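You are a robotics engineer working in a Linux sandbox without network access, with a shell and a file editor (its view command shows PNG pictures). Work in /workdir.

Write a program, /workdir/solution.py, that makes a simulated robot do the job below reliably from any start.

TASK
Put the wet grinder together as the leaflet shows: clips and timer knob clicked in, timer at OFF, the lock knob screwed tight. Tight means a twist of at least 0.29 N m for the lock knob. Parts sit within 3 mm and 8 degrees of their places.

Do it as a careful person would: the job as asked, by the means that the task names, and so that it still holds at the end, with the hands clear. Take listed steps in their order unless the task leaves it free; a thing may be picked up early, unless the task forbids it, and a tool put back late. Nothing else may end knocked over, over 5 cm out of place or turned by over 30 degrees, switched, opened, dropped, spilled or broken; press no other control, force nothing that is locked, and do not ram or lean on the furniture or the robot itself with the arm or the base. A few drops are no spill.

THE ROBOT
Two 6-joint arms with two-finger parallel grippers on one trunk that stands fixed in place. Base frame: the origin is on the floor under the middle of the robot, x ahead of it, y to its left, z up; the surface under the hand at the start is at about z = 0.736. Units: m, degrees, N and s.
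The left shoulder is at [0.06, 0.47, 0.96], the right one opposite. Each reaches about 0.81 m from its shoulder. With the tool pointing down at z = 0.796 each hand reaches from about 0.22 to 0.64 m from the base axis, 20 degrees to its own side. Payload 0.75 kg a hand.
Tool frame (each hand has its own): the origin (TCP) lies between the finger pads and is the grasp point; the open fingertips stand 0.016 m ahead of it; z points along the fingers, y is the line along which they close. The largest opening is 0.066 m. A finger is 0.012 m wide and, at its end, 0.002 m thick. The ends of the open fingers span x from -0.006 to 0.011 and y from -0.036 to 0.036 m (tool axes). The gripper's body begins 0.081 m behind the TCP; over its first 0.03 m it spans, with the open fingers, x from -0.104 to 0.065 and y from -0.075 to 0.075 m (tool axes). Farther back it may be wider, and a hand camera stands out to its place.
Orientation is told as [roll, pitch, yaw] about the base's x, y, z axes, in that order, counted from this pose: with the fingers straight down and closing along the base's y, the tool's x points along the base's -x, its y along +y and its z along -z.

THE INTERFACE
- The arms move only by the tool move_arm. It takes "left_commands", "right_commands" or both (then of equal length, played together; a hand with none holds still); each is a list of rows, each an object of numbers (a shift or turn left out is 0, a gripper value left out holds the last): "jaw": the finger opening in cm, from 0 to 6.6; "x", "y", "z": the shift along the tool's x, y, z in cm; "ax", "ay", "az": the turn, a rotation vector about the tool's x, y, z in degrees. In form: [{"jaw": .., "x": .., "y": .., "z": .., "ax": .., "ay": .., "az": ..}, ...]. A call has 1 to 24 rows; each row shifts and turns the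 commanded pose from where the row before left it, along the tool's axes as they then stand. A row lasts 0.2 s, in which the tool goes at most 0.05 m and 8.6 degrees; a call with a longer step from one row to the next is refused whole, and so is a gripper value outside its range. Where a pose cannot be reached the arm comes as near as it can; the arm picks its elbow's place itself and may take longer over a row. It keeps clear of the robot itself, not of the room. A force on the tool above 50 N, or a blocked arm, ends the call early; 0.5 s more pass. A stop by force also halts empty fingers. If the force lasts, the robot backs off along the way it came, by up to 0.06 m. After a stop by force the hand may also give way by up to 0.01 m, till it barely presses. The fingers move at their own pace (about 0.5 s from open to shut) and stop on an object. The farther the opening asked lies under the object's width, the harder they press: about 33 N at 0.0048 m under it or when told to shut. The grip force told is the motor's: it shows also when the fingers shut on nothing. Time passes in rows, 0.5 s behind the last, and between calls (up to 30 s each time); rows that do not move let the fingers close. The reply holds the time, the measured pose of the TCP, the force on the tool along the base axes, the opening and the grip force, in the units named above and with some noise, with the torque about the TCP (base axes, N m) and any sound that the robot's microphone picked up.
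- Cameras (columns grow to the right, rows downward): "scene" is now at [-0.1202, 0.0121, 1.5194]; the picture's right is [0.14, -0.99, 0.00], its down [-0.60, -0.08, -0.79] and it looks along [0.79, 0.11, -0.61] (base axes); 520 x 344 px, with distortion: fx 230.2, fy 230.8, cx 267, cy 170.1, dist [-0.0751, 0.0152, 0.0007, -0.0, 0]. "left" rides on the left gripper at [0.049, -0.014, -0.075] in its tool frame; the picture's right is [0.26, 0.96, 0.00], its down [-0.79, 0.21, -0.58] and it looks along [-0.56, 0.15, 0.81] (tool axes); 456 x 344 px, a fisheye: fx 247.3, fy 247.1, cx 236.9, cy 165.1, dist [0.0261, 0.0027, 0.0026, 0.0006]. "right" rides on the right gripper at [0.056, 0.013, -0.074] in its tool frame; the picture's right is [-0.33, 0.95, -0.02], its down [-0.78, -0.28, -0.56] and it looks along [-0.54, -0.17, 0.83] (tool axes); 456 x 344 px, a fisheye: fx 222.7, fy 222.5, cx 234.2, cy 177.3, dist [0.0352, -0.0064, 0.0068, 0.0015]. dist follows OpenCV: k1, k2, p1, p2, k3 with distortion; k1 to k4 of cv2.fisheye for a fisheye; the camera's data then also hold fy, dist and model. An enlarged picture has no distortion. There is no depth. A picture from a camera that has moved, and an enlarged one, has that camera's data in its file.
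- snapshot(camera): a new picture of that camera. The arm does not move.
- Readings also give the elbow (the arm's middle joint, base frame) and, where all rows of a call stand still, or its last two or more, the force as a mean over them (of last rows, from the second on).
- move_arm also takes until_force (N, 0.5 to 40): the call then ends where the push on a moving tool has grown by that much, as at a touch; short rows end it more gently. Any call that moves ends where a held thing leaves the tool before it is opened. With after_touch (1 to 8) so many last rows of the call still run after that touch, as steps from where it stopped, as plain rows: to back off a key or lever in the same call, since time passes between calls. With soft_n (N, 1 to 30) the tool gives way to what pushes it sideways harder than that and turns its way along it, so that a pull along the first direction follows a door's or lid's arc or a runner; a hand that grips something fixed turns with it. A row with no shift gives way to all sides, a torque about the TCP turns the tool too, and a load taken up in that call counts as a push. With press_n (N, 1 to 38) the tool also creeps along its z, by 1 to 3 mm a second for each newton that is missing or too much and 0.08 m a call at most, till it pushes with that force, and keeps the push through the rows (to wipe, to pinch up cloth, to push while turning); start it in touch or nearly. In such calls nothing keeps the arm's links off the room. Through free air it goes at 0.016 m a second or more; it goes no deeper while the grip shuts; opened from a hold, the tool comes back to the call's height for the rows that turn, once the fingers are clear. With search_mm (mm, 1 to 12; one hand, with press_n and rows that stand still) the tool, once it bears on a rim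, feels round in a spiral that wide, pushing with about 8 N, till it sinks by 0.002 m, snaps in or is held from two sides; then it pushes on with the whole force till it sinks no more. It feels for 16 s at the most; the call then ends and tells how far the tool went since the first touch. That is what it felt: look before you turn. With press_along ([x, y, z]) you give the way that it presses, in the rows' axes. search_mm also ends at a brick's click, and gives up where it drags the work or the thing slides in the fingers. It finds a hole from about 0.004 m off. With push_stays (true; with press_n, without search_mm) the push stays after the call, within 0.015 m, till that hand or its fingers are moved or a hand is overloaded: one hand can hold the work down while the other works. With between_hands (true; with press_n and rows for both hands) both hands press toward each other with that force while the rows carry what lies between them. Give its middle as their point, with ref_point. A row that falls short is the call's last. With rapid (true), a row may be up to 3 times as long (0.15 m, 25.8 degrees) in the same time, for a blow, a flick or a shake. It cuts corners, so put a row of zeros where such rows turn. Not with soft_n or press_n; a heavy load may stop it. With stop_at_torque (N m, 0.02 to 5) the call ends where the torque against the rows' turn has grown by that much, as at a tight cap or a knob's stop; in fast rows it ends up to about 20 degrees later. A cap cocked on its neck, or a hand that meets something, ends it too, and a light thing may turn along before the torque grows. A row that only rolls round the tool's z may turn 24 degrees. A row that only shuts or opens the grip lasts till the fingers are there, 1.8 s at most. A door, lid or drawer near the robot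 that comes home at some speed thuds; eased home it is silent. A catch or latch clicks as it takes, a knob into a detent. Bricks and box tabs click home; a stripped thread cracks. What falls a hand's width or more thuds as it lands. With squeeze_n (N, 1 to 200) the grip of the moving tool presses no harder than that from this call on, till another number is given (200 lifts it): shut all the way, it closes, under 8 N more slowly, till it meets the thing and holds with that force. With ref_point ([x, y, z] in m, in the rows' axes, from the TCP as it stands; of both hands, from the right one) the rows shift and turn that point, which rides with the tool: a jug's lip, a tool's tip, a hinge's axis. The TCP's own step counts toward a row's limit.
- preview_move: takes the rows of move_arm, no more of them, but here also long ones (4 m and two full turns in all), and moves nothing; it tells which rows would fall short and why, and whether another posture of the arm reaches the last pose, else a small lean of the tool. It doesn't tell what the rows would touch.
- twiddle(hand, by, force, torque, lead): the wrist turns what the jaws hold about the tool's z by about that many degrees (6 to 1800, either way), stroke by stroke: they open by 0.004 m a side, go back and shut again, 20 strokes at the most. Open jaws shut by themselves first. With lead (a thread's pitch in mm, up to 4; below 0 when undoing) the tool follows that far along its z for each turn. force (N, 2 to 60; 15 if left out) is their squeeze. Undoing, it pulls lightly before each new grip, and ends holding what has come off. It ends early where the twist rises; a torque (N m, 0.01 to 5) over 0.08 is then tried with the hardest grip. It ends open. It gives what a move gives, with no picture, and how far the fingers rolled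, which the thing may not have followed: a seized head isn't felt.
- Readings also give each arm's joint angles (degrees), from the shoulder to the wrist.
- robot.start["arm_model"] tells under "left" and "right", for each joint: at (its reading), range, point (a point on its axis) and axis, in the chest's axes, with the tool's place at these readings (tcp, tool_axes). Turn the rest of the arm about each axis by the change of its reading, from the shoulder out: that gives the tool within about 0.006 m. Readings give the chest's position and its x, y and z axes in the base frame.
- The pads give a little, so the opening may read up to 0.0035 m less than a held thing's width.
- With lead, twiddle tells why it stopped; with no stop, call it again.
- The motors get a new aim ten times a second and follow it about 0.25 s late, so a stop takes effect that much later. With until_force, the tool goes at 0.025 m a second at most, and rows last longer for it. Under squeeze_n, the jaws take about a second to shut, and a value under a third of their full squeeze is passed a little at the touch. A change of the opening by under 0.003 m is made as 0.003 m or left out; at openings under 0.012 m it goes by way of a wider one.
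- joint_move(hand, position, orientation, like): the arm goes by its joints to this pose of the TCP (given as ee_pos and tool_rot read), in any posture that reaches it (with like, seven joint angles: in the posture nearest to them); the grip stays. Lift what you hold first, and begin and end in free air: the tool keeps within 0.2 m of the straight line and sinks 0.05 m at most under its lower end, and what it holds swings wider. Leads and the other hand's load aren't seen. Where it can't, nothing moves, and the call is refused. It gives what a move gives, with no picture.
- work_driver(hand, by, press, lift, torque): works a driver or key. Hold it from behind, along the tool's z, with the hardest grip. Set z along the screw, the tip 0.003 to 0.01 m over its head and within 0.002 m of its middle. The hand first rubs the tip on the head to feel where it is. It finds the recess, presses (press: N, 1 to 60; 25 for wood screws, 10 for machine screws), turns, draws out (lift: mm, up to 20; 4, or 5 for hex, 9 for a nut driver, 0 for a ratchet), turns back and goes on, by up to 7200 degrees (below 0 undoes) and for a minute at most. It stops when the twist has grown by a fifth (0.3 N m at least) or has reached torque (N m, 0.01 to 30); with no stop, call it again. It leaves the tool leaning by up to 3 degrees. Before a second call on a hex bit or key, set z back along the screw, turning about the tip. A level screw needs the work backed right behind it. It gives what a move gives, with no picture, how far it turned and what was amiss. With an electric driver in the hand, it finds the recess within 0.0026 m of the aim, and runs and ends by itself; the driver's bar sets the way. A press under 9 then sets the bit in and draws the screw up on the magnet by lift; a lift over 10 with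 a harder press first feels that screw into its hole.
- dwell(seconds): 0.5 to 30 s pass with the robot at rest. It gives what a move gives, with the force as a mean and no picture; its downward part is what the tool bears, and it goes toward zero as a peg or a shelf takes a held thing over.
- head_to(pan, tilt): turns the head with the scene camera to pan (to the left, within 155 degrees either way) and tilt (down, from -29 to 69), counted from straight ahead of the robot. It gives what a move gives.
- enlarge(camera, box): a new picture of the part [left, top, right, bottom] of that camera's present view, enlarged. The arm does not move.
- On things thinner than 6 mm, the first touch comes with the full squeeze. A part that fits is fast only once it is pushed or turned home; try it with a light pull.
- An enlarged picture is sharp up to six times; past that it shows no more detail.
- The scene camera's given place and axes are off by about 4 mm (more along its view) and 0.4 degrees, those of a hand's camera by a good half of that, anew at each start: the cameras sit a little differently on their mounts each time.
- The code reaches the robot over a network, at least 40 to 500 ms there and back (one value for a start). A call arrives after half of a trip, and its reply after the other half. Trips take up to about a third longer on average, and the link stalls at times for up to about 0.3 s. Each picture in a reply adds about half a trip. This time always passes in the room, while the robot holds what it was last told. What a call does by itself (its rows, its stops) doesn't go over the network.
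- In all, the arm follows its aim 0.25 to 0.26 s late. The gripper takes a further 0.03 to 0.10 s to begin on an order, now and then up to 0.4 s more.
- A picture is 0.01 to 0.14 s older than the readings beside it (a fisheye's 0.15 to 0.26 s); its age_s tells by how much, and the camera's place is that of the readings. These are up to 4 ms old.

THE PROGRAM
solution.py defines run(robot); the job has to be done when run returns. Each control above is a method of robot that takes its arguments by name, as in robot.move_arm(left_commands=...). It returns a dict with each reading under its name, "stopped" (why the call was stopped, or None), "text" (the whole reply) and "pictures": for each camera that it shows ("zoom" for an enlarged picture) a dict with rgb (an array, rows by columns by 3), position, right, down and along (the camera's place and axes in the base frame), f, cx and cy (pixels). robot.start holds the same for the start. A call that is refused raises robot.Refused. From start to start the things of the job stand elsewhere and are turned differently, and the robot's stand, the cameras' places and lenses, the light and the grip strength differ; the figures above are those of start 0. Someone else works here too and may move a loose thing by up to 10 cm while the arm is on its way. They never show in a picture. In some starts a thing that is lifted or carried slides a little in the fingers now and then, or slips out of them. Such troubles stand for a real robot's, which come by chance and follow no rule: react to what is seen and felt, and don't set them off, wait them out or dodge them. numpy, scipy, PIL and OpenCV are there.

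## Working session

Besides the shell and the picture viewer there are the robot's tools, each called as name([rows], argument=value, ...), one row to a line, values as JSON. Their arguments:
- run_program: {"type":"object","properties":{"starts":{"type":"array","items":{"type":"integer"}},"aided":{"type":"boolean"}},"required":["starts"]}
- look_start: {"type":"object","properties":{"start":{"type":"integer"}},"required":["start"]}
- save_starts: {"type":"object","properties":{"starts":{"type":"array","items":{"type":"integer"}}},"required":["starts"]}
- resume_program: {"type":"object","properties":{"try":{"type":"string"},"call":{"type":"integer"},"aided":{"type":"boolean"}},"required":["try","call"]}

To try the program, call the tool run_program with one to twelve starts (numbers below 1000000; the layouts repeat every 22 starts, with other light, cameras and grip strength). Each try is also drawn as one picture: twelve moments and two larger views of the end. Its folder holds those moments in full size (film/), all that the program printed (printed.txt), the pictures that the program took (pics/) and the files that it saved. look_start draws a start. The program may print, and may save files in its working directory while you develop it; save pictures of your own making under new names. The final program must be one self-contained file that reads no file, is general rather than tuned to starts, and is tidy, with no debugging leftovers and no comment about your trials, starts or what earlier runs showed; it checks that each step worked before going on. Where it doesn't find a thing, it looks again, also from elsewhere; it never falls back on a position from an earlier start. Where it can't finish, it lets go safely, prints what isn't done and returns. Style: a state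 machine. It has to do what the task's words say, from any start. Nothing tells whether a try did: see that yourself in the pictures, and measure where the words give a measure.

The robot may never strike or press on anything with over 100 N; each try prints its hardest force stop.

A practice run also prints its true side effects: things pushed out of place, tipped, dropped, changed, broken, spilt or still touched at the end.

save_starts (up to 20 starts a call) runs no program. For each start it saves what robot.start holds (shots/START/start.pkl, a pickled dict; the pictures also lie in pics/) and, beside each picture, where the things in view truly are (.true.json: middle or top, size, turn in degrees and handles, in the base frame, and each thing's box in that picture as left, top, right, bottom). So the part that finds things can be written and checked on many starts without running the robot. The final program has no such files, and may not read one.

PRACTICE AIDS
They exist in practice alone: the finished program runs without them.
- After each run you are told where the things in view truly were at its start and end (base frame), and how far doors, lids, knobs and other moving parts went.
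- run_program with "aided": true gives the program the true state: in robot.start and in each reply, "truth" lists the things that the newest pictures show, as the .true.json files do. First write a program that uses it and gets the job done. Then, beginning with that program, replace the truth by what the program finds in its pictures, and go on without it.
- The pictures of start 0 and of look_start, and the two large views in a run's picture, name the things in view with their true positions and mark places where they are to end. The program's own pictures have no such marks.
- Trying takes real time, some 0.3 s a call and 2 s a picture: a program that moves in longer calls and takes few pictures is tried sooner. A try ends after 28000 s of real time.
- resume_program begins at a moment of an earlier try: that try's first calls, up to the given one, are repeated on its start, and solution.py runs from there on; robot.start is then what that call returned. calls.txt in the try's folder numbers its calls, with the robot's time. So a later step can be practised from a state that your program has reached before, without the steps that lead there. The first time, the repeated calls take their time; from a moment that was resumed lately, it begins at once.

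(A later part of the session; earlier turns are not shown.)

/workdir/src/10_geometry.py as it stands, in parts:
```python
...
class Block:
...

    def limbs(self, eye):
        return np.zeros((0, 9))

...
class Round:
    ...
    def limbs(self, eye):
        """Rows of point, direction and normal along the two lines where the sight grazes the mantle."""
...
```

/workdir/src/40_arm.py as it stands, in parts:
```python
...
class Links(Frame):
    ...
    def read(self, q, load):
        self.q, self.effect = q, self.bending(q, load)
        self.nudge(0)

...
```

```bash
cd /workdir && cp -r src /tmp/src_087 && python - <<'E'
p='src/10_geometry.py'
s=open(p).read()
s=s.replace("    def limbs(self, eye):\n        return np.zeros((0, 9))","    def limbs(self, _):\n        return np.zeros((0, 9))")
s='''"""Puts the wet grinder together, part by part, in the leaflet's order.

The parts are found by fitting their shapes to the edges in the pictures. A state machine then takes each part,
measures how it lies in the fingers, sets it in its place and checks it there before it goes on to the next.
"""
'''+s
open(p,'w').write(s)
E
python tools/build.py && cat src/70_job.py
```

```text
2798 lines, longest 135


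# ---------------------------------------------------------------- the job

PATIENCE = 10  # setbacks allowed for one part
TIGHT = 0.29  # N m: the twist that the lock knob needs
FULL_SQUEEZE = 200


def note(*words):
    pass


class Job:
    """A state machine: each state is a method that does one step, checks it and returns the next state."""

    def __init__(self, robot):
        self.robot = robot
        self.belief, self.ear = Belief(), Ear()
        self.arms = [Arm(robot, side, self.belief, self.ear) for side in ("left", "right")]
        self.scene = Scene(robot, self.belief, self.arms)
        self.planner = Planner(self.scene)
        self.todo = self.scene.parts[1:]
        self.stage = self.survey  # the state from which the work is taken up again after a setback
        self.arm = self.plan = None
        self.bearing = None  # the pose of the hand that was chosen for setting the held part down
        self.spin = 0.0  # the turn that the cradle or the lock knob is to get
        self.setbacks = self.rounds = self.presses = self.catches = self.pulls = self.retries = 0

    @property
    def part(self):
        return self.todo[0]

    def run(self, state=None):
        state = state or self.survey
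        while state and self.setbacks < PATIENCE + 7:
            try:
                state = self.step(state)
            except (Trouble, self.robot.Refused) as trouble:
                print(trouble)
                self.setbacks += 1
                state = self.recover if self.setbacks < PATIENCE + 4 else self.give_up
        print("Not put on: " + ", ".join(part.name for part in self.todo) if self.todo else "The grinder is put together.")

    def step(self, state):
        return state()

    # moves and looks that several states use

    @staticmethod
    def home(arm):
        return tool_pose((0.25, arm.sign * 0.44, 1.08), 0, 0)

    def nearer(self, point):
        return self.arms[int(point[1] < self.scene.base.at[1])]

    def use(self, arm):
        """Only one arm is over the table at a time."""
        if self.arm not in (None, arm):
            self.travel(self.home(self.arm), lift=HOVER)
            self.arm.jump(self.arm.joints(self.home(self.arm)))
        self.arm = arm

    def travel(self, goal, jaw=None, lift=0.0):
        way = self.planner.route(self.arm, goal, self.arm.width if jaw is None else jaw, lift)
        self.arm.follow(np.vstack([way, way[-1:]]), jaw=jaw, jaw_row=len(way) // 2)

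    def rise(self, by=HOVER, **how):
        self.arm.slide(self.arm.above(self.arm.hand.world, by), **how)

    def look(self, *lead, view=None):
        """Looks from the working hand; tells whether the first of the given parts is where it was expected."""
        amiss = self.scene.look(self.arm, lead, view)
        return not any((self.scene.base if part.done else part) in amiss for part in lead[:1])

    def peer(self, target, distance, turn=0, tilt=5, spin=0):
        """Turns the working hand's camera on a place; tells whether the arm could."""
        arm, camera = self.arm, self.arm.camera.T
        R = tool_pose(target, heading_of(target - arm.root[:3, 3]) + turn * DEG, tilt * DEG)[:3, :3] @ rot_z(spin * DEG)
        goal = arm.leaned(pose(target - R @ (camera[:3, 3] + distance * camera[:3, 2]), R), 35 * DEG)
        free = leeway(arm.joints(goal)) > 0 and crowding(arm, goal, WIDEST, self.scene.obstacles()) == 0
        if free:
            self.travel(goal, jaw=WIDEST)
        return free

    def miss(self, goal):
        """Where the fingertips are against where a pose would have them."""
        return apply(self.arm.hand.world, FINGERTIP) - apply(goal, FINGERTIP)

    def settle(self, goal, tolerance=1.3 * MM, tries=3):
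        for _ in range(tries):
            aim = self.arm.spared(goal)
            turn = np.linalg.norm(difference(aim, self.arm.hand.world)[3:])
            if np.linalg.norm(self.miss(aim) * [1, 1, 0.5]) < tolerance and turn < DEG:
                return
            self.correct(aim)

    def correct(self, goal):
        self.travel(goal) if self.arm.load > LIGHT or self.arm.q[2] < 44 * DEG else self.arm.slide(goal)

    def jolt(self):
        """After a touch, the base may have slid, and the cradle turned if the hand is near it."""
        self.belief.loosen(self.scene.base, spread((1, 1, 0), (0, 0, 0.4)))
        if self.scene.cradle.done and np.linalg.norm((self.arm.hand.at - self.scene.base.at) * FLAT) < 0.095:
            self.belief.loosen(self.scene.cradle, spread((0.3, 0.3, 0), (0.3, 0.3, 5)))

    def close_on(self, plan, squeeze=FULL_SQUEEZE, gap=PICK_GAP):
        """Comes down on a part from above, after a last look, and shuts the fingers on it."""
        self.use(plan.arm)
        arm, part = plan.arm, plan.part
        clear = apply(part.world, part.cloud())[:, 2].max() + 12 * MM - apply(plan.hand, FINGERTIP)[2]
        for height in sorted({max(clear, HOVER), np.clip(clear, HOVER, 50 * MM)}, reverse=True):
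            self.travel(plan.over(height), jaw=plan.width + gap)
            if not self.scene.inspect(arm, part):
                part.lose()
                raise Trouble(f"the {part.name} is not where it was")
            if (np.abs(difference(part.world @ plan.grip, plan.hand)) > spread(30, (8, 8, 25))).any():
                raise Trouble(f"the {part.name} lies another way")
        self.settle(plan.over(HOVER), 4 * MM, 1)
        arm.slide(plan.over(0.5 * MM))
        self.grasp(plan, squeeze)

    def grasp(self, plan, squeeze):
        arm, part, goal = plan.arm, plan.part, plan.over(0)
        threaded = part.name == "lock knob" and part.seated()
        tolerance = (2.5 if threaded else 1.5) * MM
        self.settle(goal, tolerance, 2)
        note("at grip", self.miss(goal) / MM)
        if np.linalg.norm(self.miss(goal)) < 3 * tolerance:
            arm.set_jaw(0, squeeze_n=squeeze)
            note("width", arm.width / MM, plan.width / MM)
            if -5 * MM < arm.width - plan.width < (1.5 + 0.3 * self.setbacks) * MM:
                return
            part.lose()
        raise Trouble(f"the fingers did not get hold of the {part.name}")

    def check_held(self):
        if abs(self.arm.width - self.plan.width) > 6 * MM:
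            self.arm.held, self.stage = None, self.choose
            self.part.lose()
            raise Trouble(f"the {self.part.name} has slipped out of the fingers")

    def look_at_held(self):
        """Sees where the grinder stands and how the part lies in the fingers; tells whether that could be made out."""
        arm, part, scene = self.arm, self.part, self.scene
        self.check_held()
        view = scene.eyes[arm].whole()
        amiss = scene.inspect_held(arm, view)
        if scene.base in amiss:
            scene.check_base()
            amiss = scene.look(arm, (part, part.seat.parent), view)
        if part.name == "clip" and part not in amiss:
            self.belief.loosen(arm.grip, spread((0.5, 0.1, 0.5), (0.3, 1, 0.3)))
            self.look(scene.cradle, view=scene.eyes[arm].close_up(part.middle, 0.035))
        if part is scene.drum and part not in amiss:
            scene.watch(arm)
        return part not in amiss

    def destination(self):
        """Where the held part is to go, a little aside after a failed try."""
        tries = self.setbacks + self.catches
        return shifted(self.part.goal, 0.9 * MM * rot_z(2.4 * tries)[0] * (tries > 1))

    def placing(self, where):
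        """The hand's pose, with the least turn from the chosen one, that brings the held part to a pose."""
        poses = where @ self.part.sized(self.part.kind.alike) @ self.arm.hand.seen_from(self.part)
        return self.arm.leaned(poses[np.argmax((poses[:, :3, :3] * self.bearing[:3, :3]).sum((1, 2)))], 33 * DEG)

    def let_go(self, place):
        """Leaves the held part at a place and looks whether it stays there."""
        arm, part = self.arm, self.part
        play, proud = (1.5, part.kind.proud) if place is part.seat else (20, 0)
        offset = np.clip(part.offset(place), -spread((play, play, 0), (0, 0, 180)), spread((play, play, proud), (0, 0, 180)))
        doubt = spread((1.5, 0.5, 0.7), 1) if part.name == "clip" and proud else spread((1.5, 1.5, 0.2 + proud / 5), (0.5, 0.5, 2))
        self.belief.put(part, place.parent, nudged(place.T, offset), doubt)
        poised = part.name == "clip" and place is part.seat and not self.ear.snapped  # the least move of the hand may upset it
        if part.mass < HEAVY and not poised:
            arm.relax()
        arm.held, self.stage, opening = None, self.choose, self.plan.width + RELEASE_GAP
        arm.set_jaw(opening) if part.mass < SLIGHT else arm.follow(arm.q[None], jaw=opening, free=False)
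        self.jolt()
        for _ in range(2):
            self.rise()
            if self.scene.inspect(arm, part, place.parent):
                return
        part.lose()

    def skittish(self):
        """Whether the held part is light and goes onto the cradle, which turns away if it is touched amiss."""
        return self.part.kind.on == "cradle" and self.arm.load < LIGHT

    def lower(self, goal, room, step):
        """Lowers the held part to a pose; tells whether it got there.

        Where it catches, a weighty part is wiggled, and a light one is raised and tried a little aside.
        """
        arm, part, aim = self.arm, self.part, goal
        outside = part.offset(part.seat)[2] > part.entry - 3 * MM
        for attempt in range(3 if arm.load > LIGHT else 1 if self.skittish() and outside else 7):
            height = self.miss(goal)[2]
            if attempt and arm.load > LIGHT:
                aim = shifted(aim, -0.6 * np.clip(self.miss(goal) * FLAT, -3 * MM, 3 * MM))
                touching, radius = shifted(aim, (height - MM) * UP), 1.2 * MM * attempt
                arm.push(np.array([arm.joints(arm.swayed(touching, radius * way)) for way in Round.spokes(1, 0.8)]), -UP)
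            elif attempt:
                aim = shifted(goal, 1.5 * MM * rot_z(2.4 * attempt)[0])
                arm.push(arm.line(shifted(aim, (height + 5 * MM) * UP), 3 * MM), 0)
            arm.push(arm.line(shifted(aim, -2 * MM * UP), step), -2 * UP)
            note("insert", attempt, self.miss(goal) / MM, arm.force)
            if self.miss(goal)[2] < room or self.ear.snapped:
                return True
        return False

    def snug(self, goal):
        """Draws a clip in its slot toward its stone, since farther out it would topple into the drum."""
        arm, inward = self.arm, -self.part.seat.world[:3, 0]
        for force in (1, 3, 5):
            if not self.ear.snapped and (self.miss(goal) @ inward < 0.3 * MM or self.miss(goal)[2] > 2.5 * MM):
                arm.push(arm.line(shifted(goal, (inward - UP) * MM), MM), force * inward - (1.5 + 0.4 * force) * UP)
                note("snug", force, self.miss(goal) @ inward / MM, self.miss(goal) / MM, arm.force)

    def skew(self):
        """How far the cradle is turned from where the leaflet shows it."""
        return self.scene.cradle.offset(self.scene.cradle.seat)[5]

    def swing(self, start, angle):
        """Postures that take the hand from a pose round the shaft, as far as the joints allow."""
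        hub = self.scene.base.point(SHAFT_TIP * MM * UP)
        shares = eased(int(abs(angle) / (7 * DEG)) + 3)
        way = np.array([self.arm.joints(about(hub, rot_z(share * angle)) @ start) for share in shares])
        return way[:1 + np.cumprod(leeway(way[1:]) > -3 * DEG).sum()]

    def touch(self, goal):
        """Brings the shut fingertips down onto what they meet in a pose."""
        over = self.arm.above(goal, 10 * MM)
        self.travel(over, jaw=0)
        self.settle(over)
        self.arm.push(self.arm.line(shifted(goal, -5 * MM * UP), 5 * MM), -4 * UP)

    def press(self, goal, most=46):
        """Presses down harder and harder till something snaps.

        The hand works against its own sliding, and urges a clip toward its stone so that it does not topple.
        """
        arm, before, slid = self.arm, 4, np.zeros(3)
        inward, touched = -self.part.seat.world[:3, 0] * (self.part.name == "clip"), self.miss(goal)
        for force in (force for force in (14, 21, 27, 32, 37, 42, 46) if force <= most):
            q = arm.joints(shifted(goal, self.miss(goal)[2] * UP))
            q[1:3] = arm.q[1:3]
            urge = 0.07 * force * inward - np.clip(1.5 * slid / MM, -5, 5)
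            arm.push(np.array([q, q]), np.outer([(before + force) / 2, force], -UP) + urge)
            before, slid = force, (self.miss(goal) - touched) * FLAT
            note("press", force, self.miss(goal) / MM, arm.force, slid / MM, float(slid @ inward / MM))
            strained = arm.aim is None or np.linalg.norm(arm.force) > 44 and not self.scene.helper
            if self.ear.snapped or strained or slid @ inward < -3 * MM or np.linalg.norm(self.miss(goal)) > 9 * MM:
                break
        arm.relax()

    def dismiss_helper(self):
        helper = self.scene.helper
        if helper:
            self.use(helper)
            self.scene.helper = None
            helper.relax()
            self.rise(jaw=0.04, jaw_row=2, free=False)
            helper.aim = None  # a stop of the other hand makes the robot drop this one's aim as well
            self.jolt()
            self.look(self.scene.cradle)

    # states: getting ready

    def survey(self):
        for arm in self.arms:
            self.scene.calibrate_camera(arm)
            arm.jump(arm.joints(self.home(arm)))
        self.scene.survey(pan=2 * self.setbacks * (-1) ** self.setbacks)
        self.planner.uneven = [stone.at for stone in self.scene.named("stone")]
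        return self.calibrate

    def calibrate(self):
        """Learns how each hand truly stands against its readings from looks at the things on the table."""
        scene, self.stage = self.scene, self.calibrate
        for arm in self.arms:
            self.use(arm)
            near = np.mean([p.at for p in scene.known(scene.base) if arm.sign * p.at[1] > 0] or [scene.sides[arm]], axis=0)
            top = scene.base.point(BASE_TOP * MM * UP)
            for view in ((near, 0.33, 0, -10), (near, 0.3, 50, 20, 70), (near, 0.3, -50, 20, -70), (top, 0.32, 0, 10)):
                if self.peer(*view):
                    self.look()
        return self.pull_base

    def pull_base(self):
        """Draws the base by its shaft toward the table's edge, where the hands can reach down into the drum."""
        base, self.stage = self.scene.base, self.pull_base
        shift = self.planner.base_shift(0.012 * (self.pulls > 0)) if self.pulls < 6 else None
        plan = shift is not None and self.planner.pulling(shift, self.arm)
        if not plan:
            self.setbacks, self.stage = 0, self.choose
            return self.choose
        self.pulls += 1
        self.close_on(plan, gap=2 * PICK_GAP)
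        arm, before = self.arm, base.at
        self.tow(plan, shift)
< truncated lines 305-403 >
...  cradle = self.scene.cradle
        plan = self.planner.stroke(cradle, self.spin, self.arm)
        note("stroke", plan.arm.side, self.spin / DEG, plan.spin / DEG, 180 - tilt_of(plan.hand) / DEG)
        self.close_on(plan)
        arm = self.arm
        before = arm.hand.world
        arm.push(self.swing(plan.over(0), plan.spin + np.sign(plan.spin) * DEG), 0)
        cradle.T = cradle.T @ pose(R=rot_z(yaw_of(arm.hand.world @ inverse(before))))
        arm.set_jaw(plan.width + PICK_GAP)
        self.rise()
        self.jolt()
        self.look(cradle)
        note("turned", self.skew() / DEG)
        return self.choose

    def pick(self):
        plan, part = self.plan, self.part
        self.planner.failed.append(plan)
        self.close_on(plan)
        self.planner.failed.remove(plan)
        arm = self.arm
        planned = part.seen_from(arm.hand) @ plan.grip
        slid = pose((apply(planned, FINGERTIP) - FINGERTIP) * [1, 0, 1], rot_y(difference(planned, np.eye(4))[4]))
        self.belief.put(arm.grip, arm.hand, pose(FINGERTIP), spread((1, 0.4, 1), 1.5))
        self.belief.put(part, arm.grip, slid @ pose(-FINGERTIP) @ inverse(plan.grip), spread(0, 0))
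        arm.held, arm.spent = part, part.name == "stone"
        too_far = part.name == "cover" and not part.handled and arm.q[1] > FAR_OUT + 5 * DEG
        part.handled, part.lost_at_seat, part.last_seen = True, False, []
        plan.hand, self.presses, self.retries, self.stage = arm.hand.world, 0, 0, self.carry
        if self.ear.snapped:  # it is fast already and needs only to be turned
            self.bearing = plan.hand
            return self.insert
        if too_far:
            return self.draw_near
        self.rise(free=arm.load < LIGHT)
        self.check_held()
        return self.carry

    def draw_near(self):
        """Draws a part that is too far out for the shoulder to lift it nearer, where it is taken anew."""
        table = self.scene.table
        self.arm.trace(self.planner.skimming(self.arm), free=False)
        self.let_go(Frame(self.part.seen_from(table), table))
        return self.choose

    def carry(self):
        arm, part = self.arm, self.part
        if self.plan.stopover is not None:
            return self.set_aside
        self.bearing = self.planner.placing(arm, part.seat.world, part.entry + 7 * MM)
        if self.bearing is None:
            return self.put_back
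        if arm.spent and arm.joints(self.bearing)[1] < arm.q[1] - 3 * DEG:
            arm.spent = False
            return self.carry
        if part.name == "lock knob":
            _, self.bearing, self.spin = self.planner.arc(arm, self.bearing, part.seat.at, -np.pi)
        inward = -8 * MM * part.seat.world[:3, 0] * (part.name == "wiper")  # its blade has to pass the drum's rim
        goal = arm.above(shifted(self.bearing, inward), self.planner.rise(part))
        goal = arm.leaning(arm.tip(goal), 1.5 * DEG * arm.load) @ goal
        self.travel(arm.spared(goal) if arm.spent else goal)
        return self.align

    def set_aside(self):
        """Lays the part down where it can be taken in a better hold or by the other hand."""
        arm, scene, where = self.arm, self.scene, self.plan.stopover
        self.bearing = self.planner.placing(arm, where, HOVER)
        if self.bearing is None:
            return self.put_back
        self.travel(arm.above(self.bearing, 20 * MM))
        self.look_at_held()
        arm.push(arm.line(shifted(self.placing(where), -1.5 * MM * UP), 6 * MM), -UP)
        support = scene.base if where[2, 3] > scene.base.at[2] + 0.06 else scene.table
        mistaken = self.stage == self.put_back and self.rounds > 2
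        self.let_go(Frame(inverse(support.world) @ where, support))
        if mistaken and self.part.found:
            self.part.lose()
        return self.choose

    def align(self):
        """Brings the held part exactly over its seat."""
        arm, part, self.stage = self.arm, self.part, self.align
        self.belief.loosen(self.scene.base, spread((0.3, 0.3, 0.1), (0, 0, 0.2)))
        if part.shape.reach > 0.12:
            self.scene.check_base()
        for attempt in range(4):
            if not self.look_at_held() or self.planner.placing(arm, part.seat.world, 0) is None:
                return self.put_back
            if self.planner.placing(arm, part.seat.world, 0, self.bearing) is None:
                self.stage = self.carry
                raise Trouble(f"the {part.name} has turned in the fingers")
            goal = arm.above(self.placing(self.destination()), part.entry + 7 * MM)
            twist = difference(goal, arm.hand.world)
            note("align", twist / spread(1, 1), difference(self.arm.grip.T, pose(FINGERTIP)) / spread(1, 1))
            if (np.abs(twist) < spread((4, 4, 12), 4.5)).all():
                break
            if attempt and twist[2] < -15 * MM and arm.load < LIGHT:
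                self.stage = self.carry
                self.rise(15 * MM, free=False)
                raise Trouble(f"the {part.name} has caught on its way down")
            self.correct(arm.spared(goal))
        self.settle(goal, (1 + 0.5 * arm.load) * MM)
        return self.start_thread if part.name == "lock knob" else self.insert

    def insert(self):
        """Lowers the part into its seat. One that is well on its way and nearly there may slide the rest by itself."""
        arm, part = self.arm, self.part
        goal, long = self.placing(self.destination()), part.entry > 40 * MM
        short = stop_short(arm, goal, arm.width + RELEASE_GAP, self.scene.obstacles(part), part.kind.slack)[1]
        bites = [bite * MM for bite in ((26, 50) if long else (11,)) if part.entry > 1.8 * bite * MM]
        begun = all(self.lower(arm.above(goal, part.entry - bite), min(0.4 * bite, 14 * MM), 4 * MM) for bite in bites)
        down = begun and self.lower(shifted(goal, short * UP), 4 * MM, (5 + 4 * long) * MM)
        if not (down or begun and self.miss(goal)[2] < min(part.entry - 14 * MM, 0.05 + arm.load)):
            arm.push(arm.line(arm.spared(arm.above(goal, part.entry + 7 * MM)), 6 * MM), 0)
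            self.catches += self.skittish()
            if self.catches % 3:
                self.jolt()
                return self.align
            raise Trouble(f"the {part.name} does not go into its place")
        if part.name == "timer knob":
            self.press(goal)
        elif part.name == "clip":
            self.snug(goal)
        return self.release

    def start_thread(self):
        """Sets the lock knob on the shaft, gives it a first turn and tries with a light pull whether it has found the thread."""
        arm, part = self.arm, self.part
        goal = shifted(self.placing(self.destination()), (part.entry - 3 * MM) * UP)
        arm.push(arm.line(goal, 4 * MM), -4 * UP)
        arm.push(self.swing(goal, self.spin), -3 * UP)
        turned = arm.hand.world
        arm.push(arm.line(shifted(turned, 6 * MM * UP), 3 * MM), 0)
        self.jolt()
        self.check_held()
        note("thread", self.miss(turned) / MM, part.offset(part.seat) / spread(1, 1), arm.force, arm.q / DEG)
        if self.miss(turned)[2] > 2.5 * MM:
            self.rise(10 * MM)
            raise Trouble("the lock knob does not find the thread")
        return self.release

    def release(self):
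        part = self.part
        if self.skittish() and not self.ear.snapped:
            self.jolt()
            if self.look_at_held() and np.linalg.norm(part.offset(part.seat)[:2]) > 6 * MM:
                self.rise(part.entry + 7 * MM, free=False)
                raise Trouble(f"the cradle has turned away from the {part.name}")
        self.let_go(part.seat)
        note("seated", part.name, part.found, part.offset(part.seat) / spread(1, 1))
        return self.choose

    def click(self):
        """Presses a clip or the timer knob home with the shut fingertips."""
        part = self.part
        unsteady = part.name == "clip" and not self.scene.helper
        if unsteady and self.presses:
            return self.steady_cradle
        plan = self.planner.pressing(part, self.arm)
        if plan.spin:
            self.spin = plan.spin
            return self.turn_cradle
        self.use(plan.arm)
        self.presses += 1
        if self.scene.helper:
            self.travel(plan.over(HOVER), jaw=0.04)
            self.belief.loosen(part, spread((0.5, 0.5, 3), 1))
            self.look(part, part.seat.parent)
        self.touch(plan.over(0))
        self.press(plan.over(-3 * MM), 32 if unsteady else 46)
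        self.rise(jaw=0.04, jaw_row=2, free=False)
        self.jolt()
        self.belief.loosen(part, spread(1, 1))
        if not (self.look(part, part.seat.parent) or self.ear.snapped):
            part.lose()
        note("clicked", self.ear.snapped, part.found, part.offset(part.seat) / spread(1, 1))
        self.dismiss_helper()
        return self.choose

    def steady_cradle(self):
        """Under a stiff clip the cradle tips, and the axle takes the push. So the other hand holds the far stone down."""
        scene, clip = self.scene, self.part
        stone = max(scene.named("stone"), key=lambda stone: np.linalg.norm(stone.at - clip.at))
        arm = self.nearer(stone.at) if self.presses == 1 else self.arms[self.presses % 2]
        self.spin = arm.sign * np.pi / 2 - heading_of(stone.at - scene.base.at)
        if abs(self.spin) > 15 * DEG:
            return self.turn_cradle
        self.use(arm)
        self.travel(arm.above(self.planner.steadying(arm, stone), HOVER), jaw=0)
        self.look(scene.cradle)
        self.touch(self.planner.steadying(arm, stone))
        arm.push(np.array([arm.q] * 3), np.outer([12, 21, 29], -UP))
        self.jolt()
        scene.helper, self.arm = arm, None
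        return self.click

    def screw(self):
        """Turns the lock knob, stroke by stroke, till it is down on the washer and the twist has risen.

        The fingers act as a slipping clutch: they squeeze only as hard as that twist needs, which spares the thread.
        The last strokes are short, since slipping fingers creep off the knob.
        """
        part, squeeze = self.part, 18 + 4 * self.setbacks
        plan = self.planner.stroke(part, -150 * DEG, self.arm)
        idle = [0.08 + 0.37 * np.sin(tilt_of(plan.hand))]  # twists that the joints' friction alone shows
        arm, end, twist = plan.arm, plan.turned(plan.spin), 0.0
        for stroke in range(int(12 * 2 * np.pi / abs(plan.spin))):
            angle = max(plan.spin, -DEG * (40 if twist > 0.12 else 75 if part.offset(part.seat)[2] < MM else 360))
            start = end.turned(-angle)
            if stroke:
                back = yaw_of(start.over(0) @ inverse(arm.hand.world))
                arm.follow(self.swing(start.turned(-back).over(0), back))
            (self.grasp if stroke else self.close_on)(start, squeeze)
            arm.push(self.swing(start.over(0), angle), -3 * UP * (stroke < 2))
            twist = arm.torque[2] - np.median(idle)
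            if twist > 0.12:
                squeeze = min(1.3 * squeeze, FULL_SQUEEZE)
            else:
                idle.append(arm.torque[2])
            arm.push(np.array([arm.q] * 3), 0, jaw=plan.width + PICK_GAP, jaw_row=1)
            self.jolt()
            self.belief.loosen(part, spread((0, 0, 1), 0))
            if not self.look(part):
                raise Trouble("the lock knob is not on the shaft")
            note("screw", angle / DEG, twist, np.median(idle), squeeze, part.offset(part.seat)[2] / MM)
            margin = 1.4 if self.setbacks < 3 and squeeze < FULL_SQUEEZE else 1.1
            if twist > margin * TIGHT and part.offset(part.seat)[2] < 1.5 * MM:
                return self.tick_off
        raise Trouble("the lock knob does not get tight")

    def tick_off(self):
        part = self.todo.pop(0)
        part.done, part.found, self.ear.snapped = True, True, False
        offset = part.offset(part.seat) * [1, 1, 0, 0, 0, 1] * part.seated()
        self.belief.put(part, part.seat.parent, nudged(part.seat.T, offset), spread((0.5, 0.5, 0.3), (0.3, 0.3, 1)))
        self.setbacks = self.rounds = self.presses = self.catches = 0
        if part is self.scene.drum:
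            self.scene.named("sleeve")[0].found = False  # easily mistaken, and the drum may have hidden the true one
            return self.look_round
        return self.verify if part is self.scene.parts[-1] else self.choose

    def verify(self):
        """With the hands away, looks whether the loose cover has stayed on."""
        scene, cover = self.scene, self.scene.named("cover")[0]
        self.use(None)
        scene.check_base()
        if scene.in_seat(cover, scene.head):
            return self.finish
        cover.done = False
        cover.lose()
        self.todo.append(cover)
        raise Trouble("the cover has come off")

    # states: after a setback, and at the end

    def recover(self):
        arm = self.arm
        if arm and arm.held:
            self.check_held()
            arm.spent = arm.load > LIGHT
            self.scene.check_base()
            self.jolt()
            self.retries += 1
            if self.retries in (2, 4) and arm.q[1] > FAR_OUT and self.stage != self.align:
                return self.draw_near
            return self.stage if self.retries < 3 + 2 * arm.load and self.setbacks < PATIENCE else self.put_back
        if arm:
            arm.set_jaw(min(arm.width + RELEASE_GAP, WIDEST))
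        self.dismiss_helper()
        self.use(None)
        if self.scene.base.found:
            self.scene.check_base()
        return self.stage

    def put_back(self):
        """Sets the held part down on a free place, or else where it was taken."""
        arm, part, table = self.arm, self.part, self.scene.table
        again, self.stage = self.stage == self.put_back, self.put_back
        self.planner.failed.append(self.plan)
        self.plan.stopover = None if again and self.retries % 2 else self.planner.resting_place(arm)
        if self.plan.stopover is not None:
            return self.set_aside
        self.travel(arm.above(self.plan.hand, 20 * MM))
        arm.push(arm.line(self.plan.hand, 5 * MM), -UP)
        self.let_go(Frame(part.seen_from(table), table))
        return self.choose

    def give_up(self):
        """Lowers what is still held onto whatever is under it and opens the fingers."""
        arm = self.arm
        if arm and arm.held:
            points, obstacles = apply(arm.held.world, arm.held.cloud()), self.scene.obstacles(arm.held)
            drop = next(z for z in np.arange(0, 1, 2 * MM) if distances(points - z * UP, obstacles, 2 * MM).min() < MM)
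            arm.push(arm.line(shifted(arm.hand.world, -drop * UP), 8 * MM), 0)
            arm.held = None
            arm.set_jaw(arm.width + RELEASE_GAP)
        return self.finish

    def finish(self):
        self.dismiss_helper()
        self.use(None)


def run(robot):
    Job(robot).run()
```

run_program(starts=[240,241,242,243,244,245,246])

```text
start 240: the program ran to its end; ended at 1528 s after 737 calls; force stops 7, the hardest at 50 N; side effects: none; picture: runs/088_start240/film.png
truly, at the start (base frame, m): grinder motor base middle [0.566, -0.02, 0.843], turned -78.0 degrees; drive coupling middle [0.417, -0.205, 0.753], turned -47.0 degrees; grinder drum middle [0.388, 0.289, 0.792], turned 112.0 degrees; seal collar middle [0.405, -0.272, 0.752], turned 162.0 degrees; roller cradle middle [0.689, -0.275, 0.778], turned -69.0 degrees; roller stone middle [0.573, -0.208, 0.774], turned 97.0 degrees; batter wiper middle [0.716, -0.414, 0.768], turned -175.0 degrees; roller stone middle [0.578, -0.325, 0.774], turned 92.0 degrees; batter wiper middle [0.612, -0.418, 0.768], turned -153.0 degrees; pressure sleeve middle [0.551, 0.395, 0.758], turned -71.0 degrees; thrust washer middle [0.447, -0.341, 0.752], turned -125.0 degrees; drum cover middle [0.749, 0.274, 0.761], turned -33.0 degrees; axle clip middle [0.501, -0.235, 0.752], turned -176.0 degrees; axle clip middle [0.488, -0.307, 0.759], turned 91.0 degrees; lock knob middle [0.415, -0.433, 0.761], turned -52.0 degrees; timer knob middle [0.508, -0.365, 0.759], turned -103.0 degrees
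truly, at the end (base frame, m): grinder motor base middle [0.445, -0.005, 0.843], turned -75.0 degrees; grinder drum middle [0.465, 0.0, 0.872], turned 41.0 degrees; seal collar middle [0.464, 0.0, 0.88], turned 178.0 degrees; roller cradle middle [0.464, 0.0, 0.88], turned -75.0 degrees; roller stone middle [0.476, -0.043, 0.868], turned 105.0 degrees; batter wiper middle [0.523, 0.016, 0.877], turned -75.0 degrees; roller stone middle [0.453, 0.043, 0.868], turned 105.0 degrees; batter wiper middle [0.405, -0.016, 0.877], turned 105.0 degrees; pressure sleeve middle [0.464, 0.0, 0.92], turned -148.0 degrees; thrust washer middle [0.464, 0.0, 0.933], turned -54.0 degrees; drum cover middle [0.464, 0.0, 0.92], turned -2.0 degrees; axle clip middle [0.445, 0.069, 0.886], turned -75.0 degrees; axle clip middle [0.483, -0.069, 0.886], turned 105.0 degrees; lock knob middle [0.464, 0.0, 0.951], turned -35.0 degrees; timer knob middle [0.367, -0.09, 0.831], turned -73.0 degrees
the collar is not where it was
the left arm was stopped: stopped in row 5 (left hand): the force on the tool passed its limit at 50 N (the readings are from after the stop); the commanded pose is now the measured one
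the left arm was stopped: stopped in row 5 (left hand): the force on the tool passed its limit at 50 N (the readings are from after the stop); the commanded pose is now the measured one
the left arm was stopped: stopped in row 5 (left hand): the force on the tool passed its limit at 50 N (the readings are from after the stop); the commanded pose is now the measured one
the left arm was stopped: stopped in row 5 (left hand): the force on the tool passed its limit at 50 N (the readings are from after the stop); the commanded pose is now the measured one
the left arm was stopped: stopped in row 7 (left hand): the force on the tool passed its limit at 50 N (the readings are from after the stop); the commanded pose is now the measured one
the left arm was stopped: stopped in row 5 (left hand): the force on the tool passed its limit at 50 N (the readings are from after the stop); the commanded pose is now the measured one
the cover is not where it was
The grinder is put together.

start 241: the simulator could not run this start; take another

start 242: the simulator could not run this start; take another

start 243: the program ran to its end; ended at 1105 s after 594 calls; force stops 1, the hardest at 50 N; side effects: none; picture: runs/088_start243/film.png
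truly, at the start (base frame, m): grinder motor base middle [0.552, 0.001, 0.847], turned 101.0 degrees; drive coupling middle [0.389, -0.302, 0.754], turned -85.0 degrees; grinder drum middle [0.405, 0.322, 0.793], turned 167.0 degrees; seal collar middle [0.489, -0.312, 0.753], turned 4.0 degrees; roller cradle middle [0.688, -0.251, 0.78], turned -126.0 degrees; roller stone middle [0.552, -0.254, 0.776], turned -76.0 degrees; batter wiper middle [0.709, -0.368, 0.769], turned 136.0 degrees; roller stone middle [0.573, -0.351, 0.775], turned 104.0 degrees; batter wiper middle [0.587, -0.411, 0.769], turned 87.0 degrees; thrust washer middle [0.439, -0.411, 0.752], turned 4.0 degrees; drum cover middle [0.682, 0.271, 0.761], turned 150.0 degrees; axle clip middle [0.443, -0.353, 0.753], turned -46.0 degrees; axle clip middle [0.545, -0.443, 0.753], turned 51.0 degrees; lock knob middle [0.438, -0.49, 0.762], turned 125.0 degrees; timer knob middle [0.508, -0.374, 0.76], turned 121.0 degrees; parts board middle [0.572, -0.347, 0.745], turned -76.0 degrees
truly, at the end (base frame, m): grinder motor base middle [0.451, -0.006, 0.847], turned 100.0 degrees; grinder drum middle [0.43, -0.009, 0.877], turned 108.0 degrees; seal collar middle [0.431, -0.009, 0.886], turned 47.0 degrees; roller cradle middle [0.431, -0.01, 0.885], turned 102.0 degrees; roller stone middle [0.44, -0.054, 0.873], turned 102.0 degrees; batter wiper middle [0.492, 0.003, 0.882], turned -78.0 degrees; roller stone middle [0.421, 0.036, 0.873], turned 101.0 degrees; batter wiper middle [0.369, -0.023, 0.882], turned 101.0 degrees; pressure sleeve middle [0.43, -0.009, 0.927], turned -173.0 degrees; thrust washer middle [0.43, -0.01, 0.941], turned 106.0 degrees; drum cover middle [0.431, -0.009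, 0.928], turned 114.0 degrees; axle clip middle [0.415, 0.063, 0.892], turned -79.0 degrees; axle clip middle [0.446, -0.082, 0.892], turned 105.0 degrees; lock knob middle [0.43, -0.009, 0.96], turned 70.0 degrees; timer knob middle [0.538, 0.076, 0.835], turned 102.0 degrees
the left arm was stopped: stopped in row 15 (left hand): the arm was blocked; the commanded pose is now the measured one
The grinder is put together.

start 244: the program ran to its end; ended at 1089 s after 603 calls; force stops 0; side effects: none; picture: runs/088_start244/film.png
truly, at the start (base frame, m): grinder motor base middle [0.48, 0.014, 0.843], turned -76.0 degrees; drive coupling middle [0.381, -0.2, 0.754], turned 27.0 degrees; grinder drum middle [0.37, 0.306, 0.792], turned -174.0 degrees; seal collar middle [0.484, -0.307, 0.753], turned 82.0 degrees; roller cradle middle [0.668, -0.265, 0.779], turned 63.0 degrees; roller stone middle [0.556, -0.18, 0.775], turned 118.0 degrees; batter wiper middle [0.662, -0.382, 0.768], turned -79.0 degrees; roller stone middle [0.556, -0.313, 0.775], turned -90.0 degrees; batter wiper middle [0.536, -0.388, 0.768], turned 55.0 degrees; pressure sleeve middle [0.497, 0.421, 0.758], turned -69.0 degrees; thrust washer middle [0.409, -0.269, 0.752], turned 30.0 degrees; drum cover middle [0.641, 0.303, 0.761], turned -139.0 degrees; axle clip middle [0.449, -0.212, 0.759], turned 47.0 degrees; axle clip middle [0.505, -0.254, 0.753], turned 51.0 degrees; lock knob middle [0.424, -0.411, 0.761], turned -63.0 degrees; timer knob middle [0.459, -0.361, 0.76], turned 51.0 degrees
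truly, at the end (base frame, m): grinder motor base middle [0.41, -0.002, 0.843], turned -77.0 degrees; grinder drum middle [0.43, 0.003, 0.871], turned -157.0 degrees; seal collar middle [0.429, 0.002, 0.88], turned 153.0 degrees; roller cradle middle [0.43, 0.003, 0.879], turned 104.0 degrees; roller stone middle [0.441, -0.04, 0.868], turned -77.0 degrees; batter wiper middle [0.488, 0.017, 0.876], turned -76.0 degrees; roller stone middle [0.419, 0.045, 0.868], turned -77.0 degrees; batter wiper middle [0.372, -0.011, 0.876], turned 104.0 degrees; pressure sleeve middle [0.43, 0.002, 0.919], turned -76.0 degrees; thrust washer middle [0.429, 0.002, 0.933], turned 91.0 degrees; drum cover middle [0.429, 0.003, 0.92], turned -162.0 degrees; axle clip middle [0.447, -0.066, 0.886], turned 101.0 degrees; axle clip middle [0.413, 0.072, 0.886], turned -73.0 degrees; lock knob middle [0.43, 0.003, 0.95], turned -145.0 degrees; timer knob middle [0.33, -0.084, 0.831], turned -77.0 degrees; parts board middle [0.514, 0.294, 0.744], turned -84.0 degrees
the fingers did not get hold of the cradle
The grinder is put together.

start 245: the program ran to its end; ended at 1156 s after 577 calls; force stops 0; side effects: none; picture: runs/088_start245/film.png
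truly, at the start (base frame, m): grinder motor base middle [0.494, 0.064, 0.842], turned -95.0 degrees; drive coupling middle [0.353, -0.15, 0.751], turned -120.0 degrees; grinder drum middle [0.415, 0.338, 0.788], turned 175.0 degrees; seal collar middle [0.431, -0.219, 0.75], turned 115.0 degrees; roller cradle middle [0.615, -0.176, 0.777], turned -112.0 degrees; roller stone middle [0.502, -0.141, 0.773], turned 90.0 degrees; batter wiper middle [0.636, -0.309, 0.766], turned -58.0 degrees; roller stone middle [0.506, -0.248, 0.773], turned 94.0 degrees; batter wiper middle [0.533, -0.322, 0.766], turned 124.0 degrees; pressure sleeve middle [0.606, 0.347, 0.754], turned -131.0 degrees; thrust washer middle [0.348, -0.293, 0.75], turned -64.0 degrees; drum cover middle [0.731, 0.309, 0.757], turned -74.0 degrees; axle clip middle [0.415, -0.151, 0.757], turned 103.0 degrees; axle clip middle [0.354, -0.235, 0.75], turned -158.0 degrees; lock knob middle [0.371, -0.386, 0.759], turned 3.0 degrees; timer knob middle [0.415, -0.281, 0.757], turned -51.0 degrees
truly, at the end (base frame, m): grinder motor base middle [0.397, 0.033, 0.842], turned -97.0 degrees; grinder drum middle [0.418, 0.031, 0.871], turned 151.0 degrees; roller cradle middle [0.418, 0.031, 0.879], turned -97.0 degrees; roller stone middle [0.422, 0.075, 0.867], turned 83.0 degrees; batter wiper middle [0.478, 0.023, 0.876], turned -97.0 degrees; roller stone middle [0.412, -0.014, 0.867], turned 83.0 degrees; batter wiper middle [0.357, 0.038, 0.876], turned 83.0 degrees; pressure sleeve middle [0.418, 0.03, 0.919], turned -157.0 degrees; thrust washer middle [0.418, 0.03, 0.933], turned -101.0 degrees; drum cover middle [0.419, 0.03, 0.92], turned -105.0 degrees; axle clip middle [0.409, -0.041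, 0.885], turned -97.0 degrees; axle clip middle [0.426, 0.102, 0.885], turned -96.0 degrees; lock knob middle [0.418, 0.03, 0.951], turned -113.0 degrees; timer knob middle [0.293, -0.017, 0.83], turned -95.0 degrees
the lock knob is not where it was
The grinder is put together.

start 246: the program ran to its end; ended at 1311 s after 626 calls; force stops 0; side effects: none; picture: runs/088_start246/film.png
truly, at the start (base frame, m): grinder motor base middle [0.493, 0.037, 0.844], turned -83.0 degrees; drive coupling middle [0.333, -0.192, 0.75], turned 93.0 degrees; grinder drum middle [0.396, 0.334, 0.788], turned 142.0 degrees; seal collar middle [0.449, -0.215, 0.75], turned 175.0 degrees; roller cradle middle [0.636, -0.195, 0.777], turned -54.0 degrees; roller stone middle [0.51, -0.176, 0.773], turned -80.0 degrees; batter wiper middle [0.627, -0.323, 0.766], turned 101.0 degrees; roller stone middle [0.525, -0.279, 0.772], turned 100.0 degrees; batter wiper middle [0.544, -0.372, 0.766], turned 122.0 degrees; thrust washer middle [0.378, -0.326, 0.749], turned -137.0 degrees; drum cover middle [0.696, 0.332, 0.756], turned 132.0 degrees; axle clip middle [0.425, -0.17, 0.756], turned -25.0 degrees; axle clip middle [0.356, -0.256, 0.75], turned -77.0 degrees; lock knob middle [0.405, -0.382, 0.759], turned -122.0 degrees; timer knob middle [0.442, -0.337, 0.757], turned 168.0 degrees; parts board middle [0.525, -0.274, 0.741], turned -80.0 degrees
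truly, at the end (base frame, m): grinder motor base middle [0.406, 0.005, 0.844], turned -86.0 degrees; grinder drum middle [0.427, 0.007, 0.874], turned 146.0 degrees; seal collar middle [0.427, 0.007, 0.882], turned -178.0 degrees; roller cradle middle [0.427, 0.007, 0.882], turned 93.0 degrees; roller stone middle [0.429, -0.039, 0.87], turned 93.0 degrees; batter wiper middle [0.364, 0.005, 0.879], turned 92.0 degrees; roller stone middle [0.425, 0.054, 0.87], turned -88.0 degrees; batter wiper middle [0.49, 0.01, 0.879], turned -87.0 degrees; pressure sleeve middle [0.427, 0.007, 0.924], turned 169.0 degrees; thrust washer middle [0.427, 0.008, 0.938], turned -162.0 degrees; drum cover middle [0.427, 0.007, 0.924], turned 89.0 degrees; axle clip middle [0.424, 0.081, 0.889], turned -88.0 degrees; axle clip middle [0.43, -0.067, 0.889], turned 93.0 degrees; lock knob middle [0.427, 0.007, 0.957], turned 4.0 degrees; timer knob middle [0.31, -0.067, 0.831], turned -84.0 degrees; parts board middle [0.512, 0.323, 0.739], turned -89.0 degrees
The grinder is put together.
```

View /workdir/runs/088_start240/film.png

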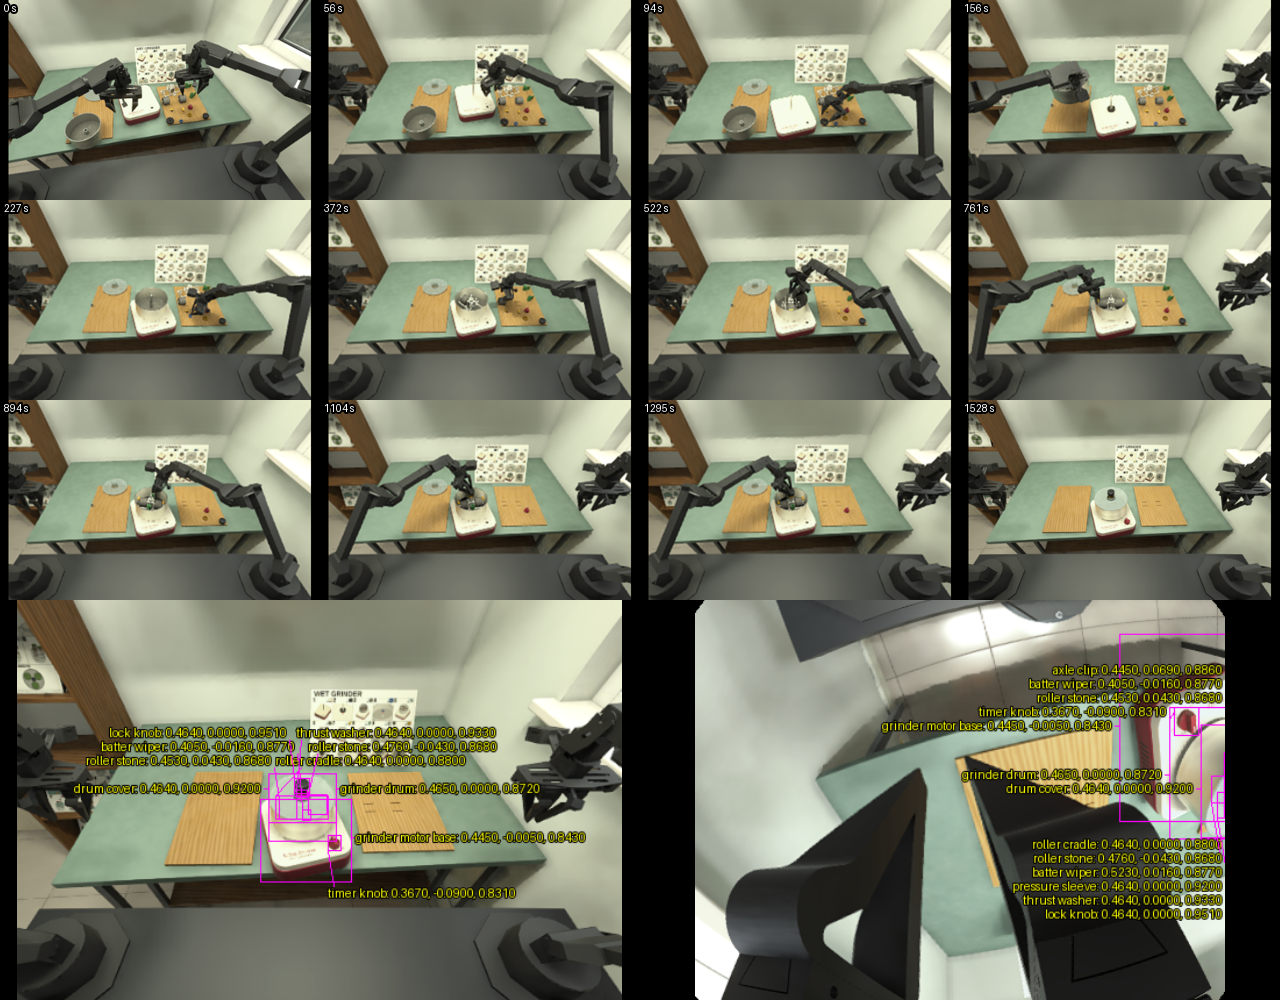

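```bash
cd /workdir && ls runs/088_start240 | head && grep -n -i "stopp\|limit" runs/088_start240/calls.txt | cut -c1-260 | head -20; head -5 runs/088_start240/calls.txt | cut -c1-300
```

```text
calls.txt
film
film.png
pics
printed.txt
solution.py
1 3.2 s joint_move
2 4.8 s joint_move
3 6.2 s head_to
4 6.6 s snapshot
5 7.0 s enlarge
```

```bash
cd /workdir && awk '$2>960 && $2<1400' runs/088_start240/calls.txt | awk '{printf "%s:%s:%s ", $1,$2,substr($4,1,4)} END{print ""}' | fold -w 220; ls runs/088_start240/pics | grep png | awk 'NR>150' | tr '\n' ' ' | fold -w 220
```

```text
465:960.8:move 466:962.5:move 467:967.9:move 468:968.2:snap 469:970.1:move 470:971.3:move 471:973.6:move 472:974.8:move 473:976.3:move 474:977.9:move 475:978.2:snap 476:984.3:move 477:984.6:snap 478:986.5:move 479:987.8:
move 480:989.4:move 481:995.5:move 482:998.5:move 483:998.8:snap 484:1003.8:move 485:1005.5:move 486:1007.1:move 487:1010.5:move 488:1011.9:move 489:1013.1:move 490:1014.4:move 491:1016.0:move 492:1016.3:snap 493:1022.5:
move 494:1023.5:join 495:1028.6:move 496:1028.9:snap 497:1031.0:move 498:1032.6:move 499:1036.8:move 500:1038.2:move 501:1038.5:snap 502:1043.3:move 503:1044.9:move 504:1049.1:move 505:1050.8:move 506:1051.1:snap 507:105
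5.8:move 508:1057.0:move 509:1058.7:move 510:1062.9:move 511:1064.3:move 512:1064.6:snap 513:1069.4:move 514:1070.6:move 515:1072.2:move 516:1076.4:move 517:1078.0:move 518:1078.4:snap 519:1083.3:move 520:1084.5:move 521
:1086.2:move 522:1090.4:move 523:1092.2:move 524:1092.5:snap 525:1097.3:move 526:1098.5:move 527:1100.1:move 528:1104.3:move 529:1106.0:move 530:1106.3:snap 531:1111.1:move 532:1112.3:move 533:1113.9:move 534:1118.2:move
 535:1119.8:move 536:1120.1:snap 537:1125.0:move 538:1126.3:move 539:1128.1:move 540:1132.4:move 541:1134.0:move 542:1134.3:snap 543:1139.0:move 544:1140.3:move 545:1141.9:move 546:1146.1:move 547:1147.7:move 548:1148.0:
snap 549:1152.8:move 550:1154.2:move 551:1155.8:move 552:1160.0:move 553:1161.7:move 554:1162.0:snap 555:1166.8:move 556:1168.0:move 557:1169.8:move 558:1174.0:move 559:1175.7:move 560:1176.0:snap 561:1180.7:move 562:118
2.0:move 563:1183.6:move 564:1187.8:move 565:1189.4:move 566:1189.7:snap 567:1194.5:move 568:1195.7:move 569:1197.3:move 570:1201.5:move 571:1203.2:move 572:1203.5:snap 573:1208.2:move 574:1209.5:move 575:1211.1:move 576
:1215.3:move 577:1216.9:move 578:1217.2:snap 579:1222.2:move 580:1223.4:move 581:1225.0:move 582:1229.2:move 583:1230.9:move 584:1231.2:snap 585:1236.1:move 586:1237.3:move 587:1238.9:move 588:1243.1:move 589:1244.8:move
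 590:1245.1:snap 591:1249.9:move 592:1251.1:move 593:1252.7:move 594:1257.0:move 595:1258.6:move 596:1258.9:snap 597:1263.7:move 598:1265.0:move 599:1266.6:move 600:1270.8:move 601:1272.4:move 602:1272.7:snap 603:1276.8:
move 604:1278.0:move 605:1279.7:move 606:1283.1:move 607:1284.7:move 608:1285.0:snap 609:1289.1:move 610:1290.3:move 611:1291.9:move 612:1295.5:move 613:1297.1:move 614:1297.4:snap 615:1301.5:move 616:1302.7:move 617:130
4.3:move 618:1307.8:move 619:1309.4:move 620:1309.7:snap 621:1313.8:move 622:1315.0:move 623:1316.8:move 624:1320.3:move 625:1322.0:move 626:1322.3:snap 627:1326.4:move 628:1327.6:move 629:1329.2:move 630:1332.7:move 631
:1334.1:move 632:1334.4:snap 633:1337.4:move 634:1339.3:move 635:1341.8:move 636:1343.2:move 637:1343.5:snap 638:1350.1:move 639:1351.5:move 640:1351.8:snap 641:1354.3:move 642:1356.0:move 643:1358.5:move 644:1360.5:move
 645:1360.8:enla 646:1363.3:join 647:1365.0:move 648:1365.3:enla 649:1367.8:join 650:1369.6:move 651:1369.9:enla 652:1372.3:join 653:1374.1:move 654:1374.4:enla 655:1376.7:join 656:1380.0:move 657:1381.0:join 658:1382.6:
move 659:1383.8:move 660:1385.3:move 661:1387.0:move 662:1387.3:snap 663:1394.0:move 664:1396.2:move 665:1396.5:snap 666:1398.0:move 667:1399.6:move 
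665_left.png 672_left.png 678_left.png 684_left.png 690_left.png 695_left.png 698_left.png 703_zoom.png 707_zoom.png 710_zoom.png 713_zoom.png 721_left.png 724_left.png 730_zoom.png 733_zoom.png 741_left.png 745_left.png
 749_zoom.png 750_zoom.png 751_zoom.png 752_zoom.png 753_zoom.png 755_left.png 761_zoom.png 762_left.png 770_left.png 774_right.png 781_right.png 794_right.png 797_zoom.png 798_zoom.png 
```

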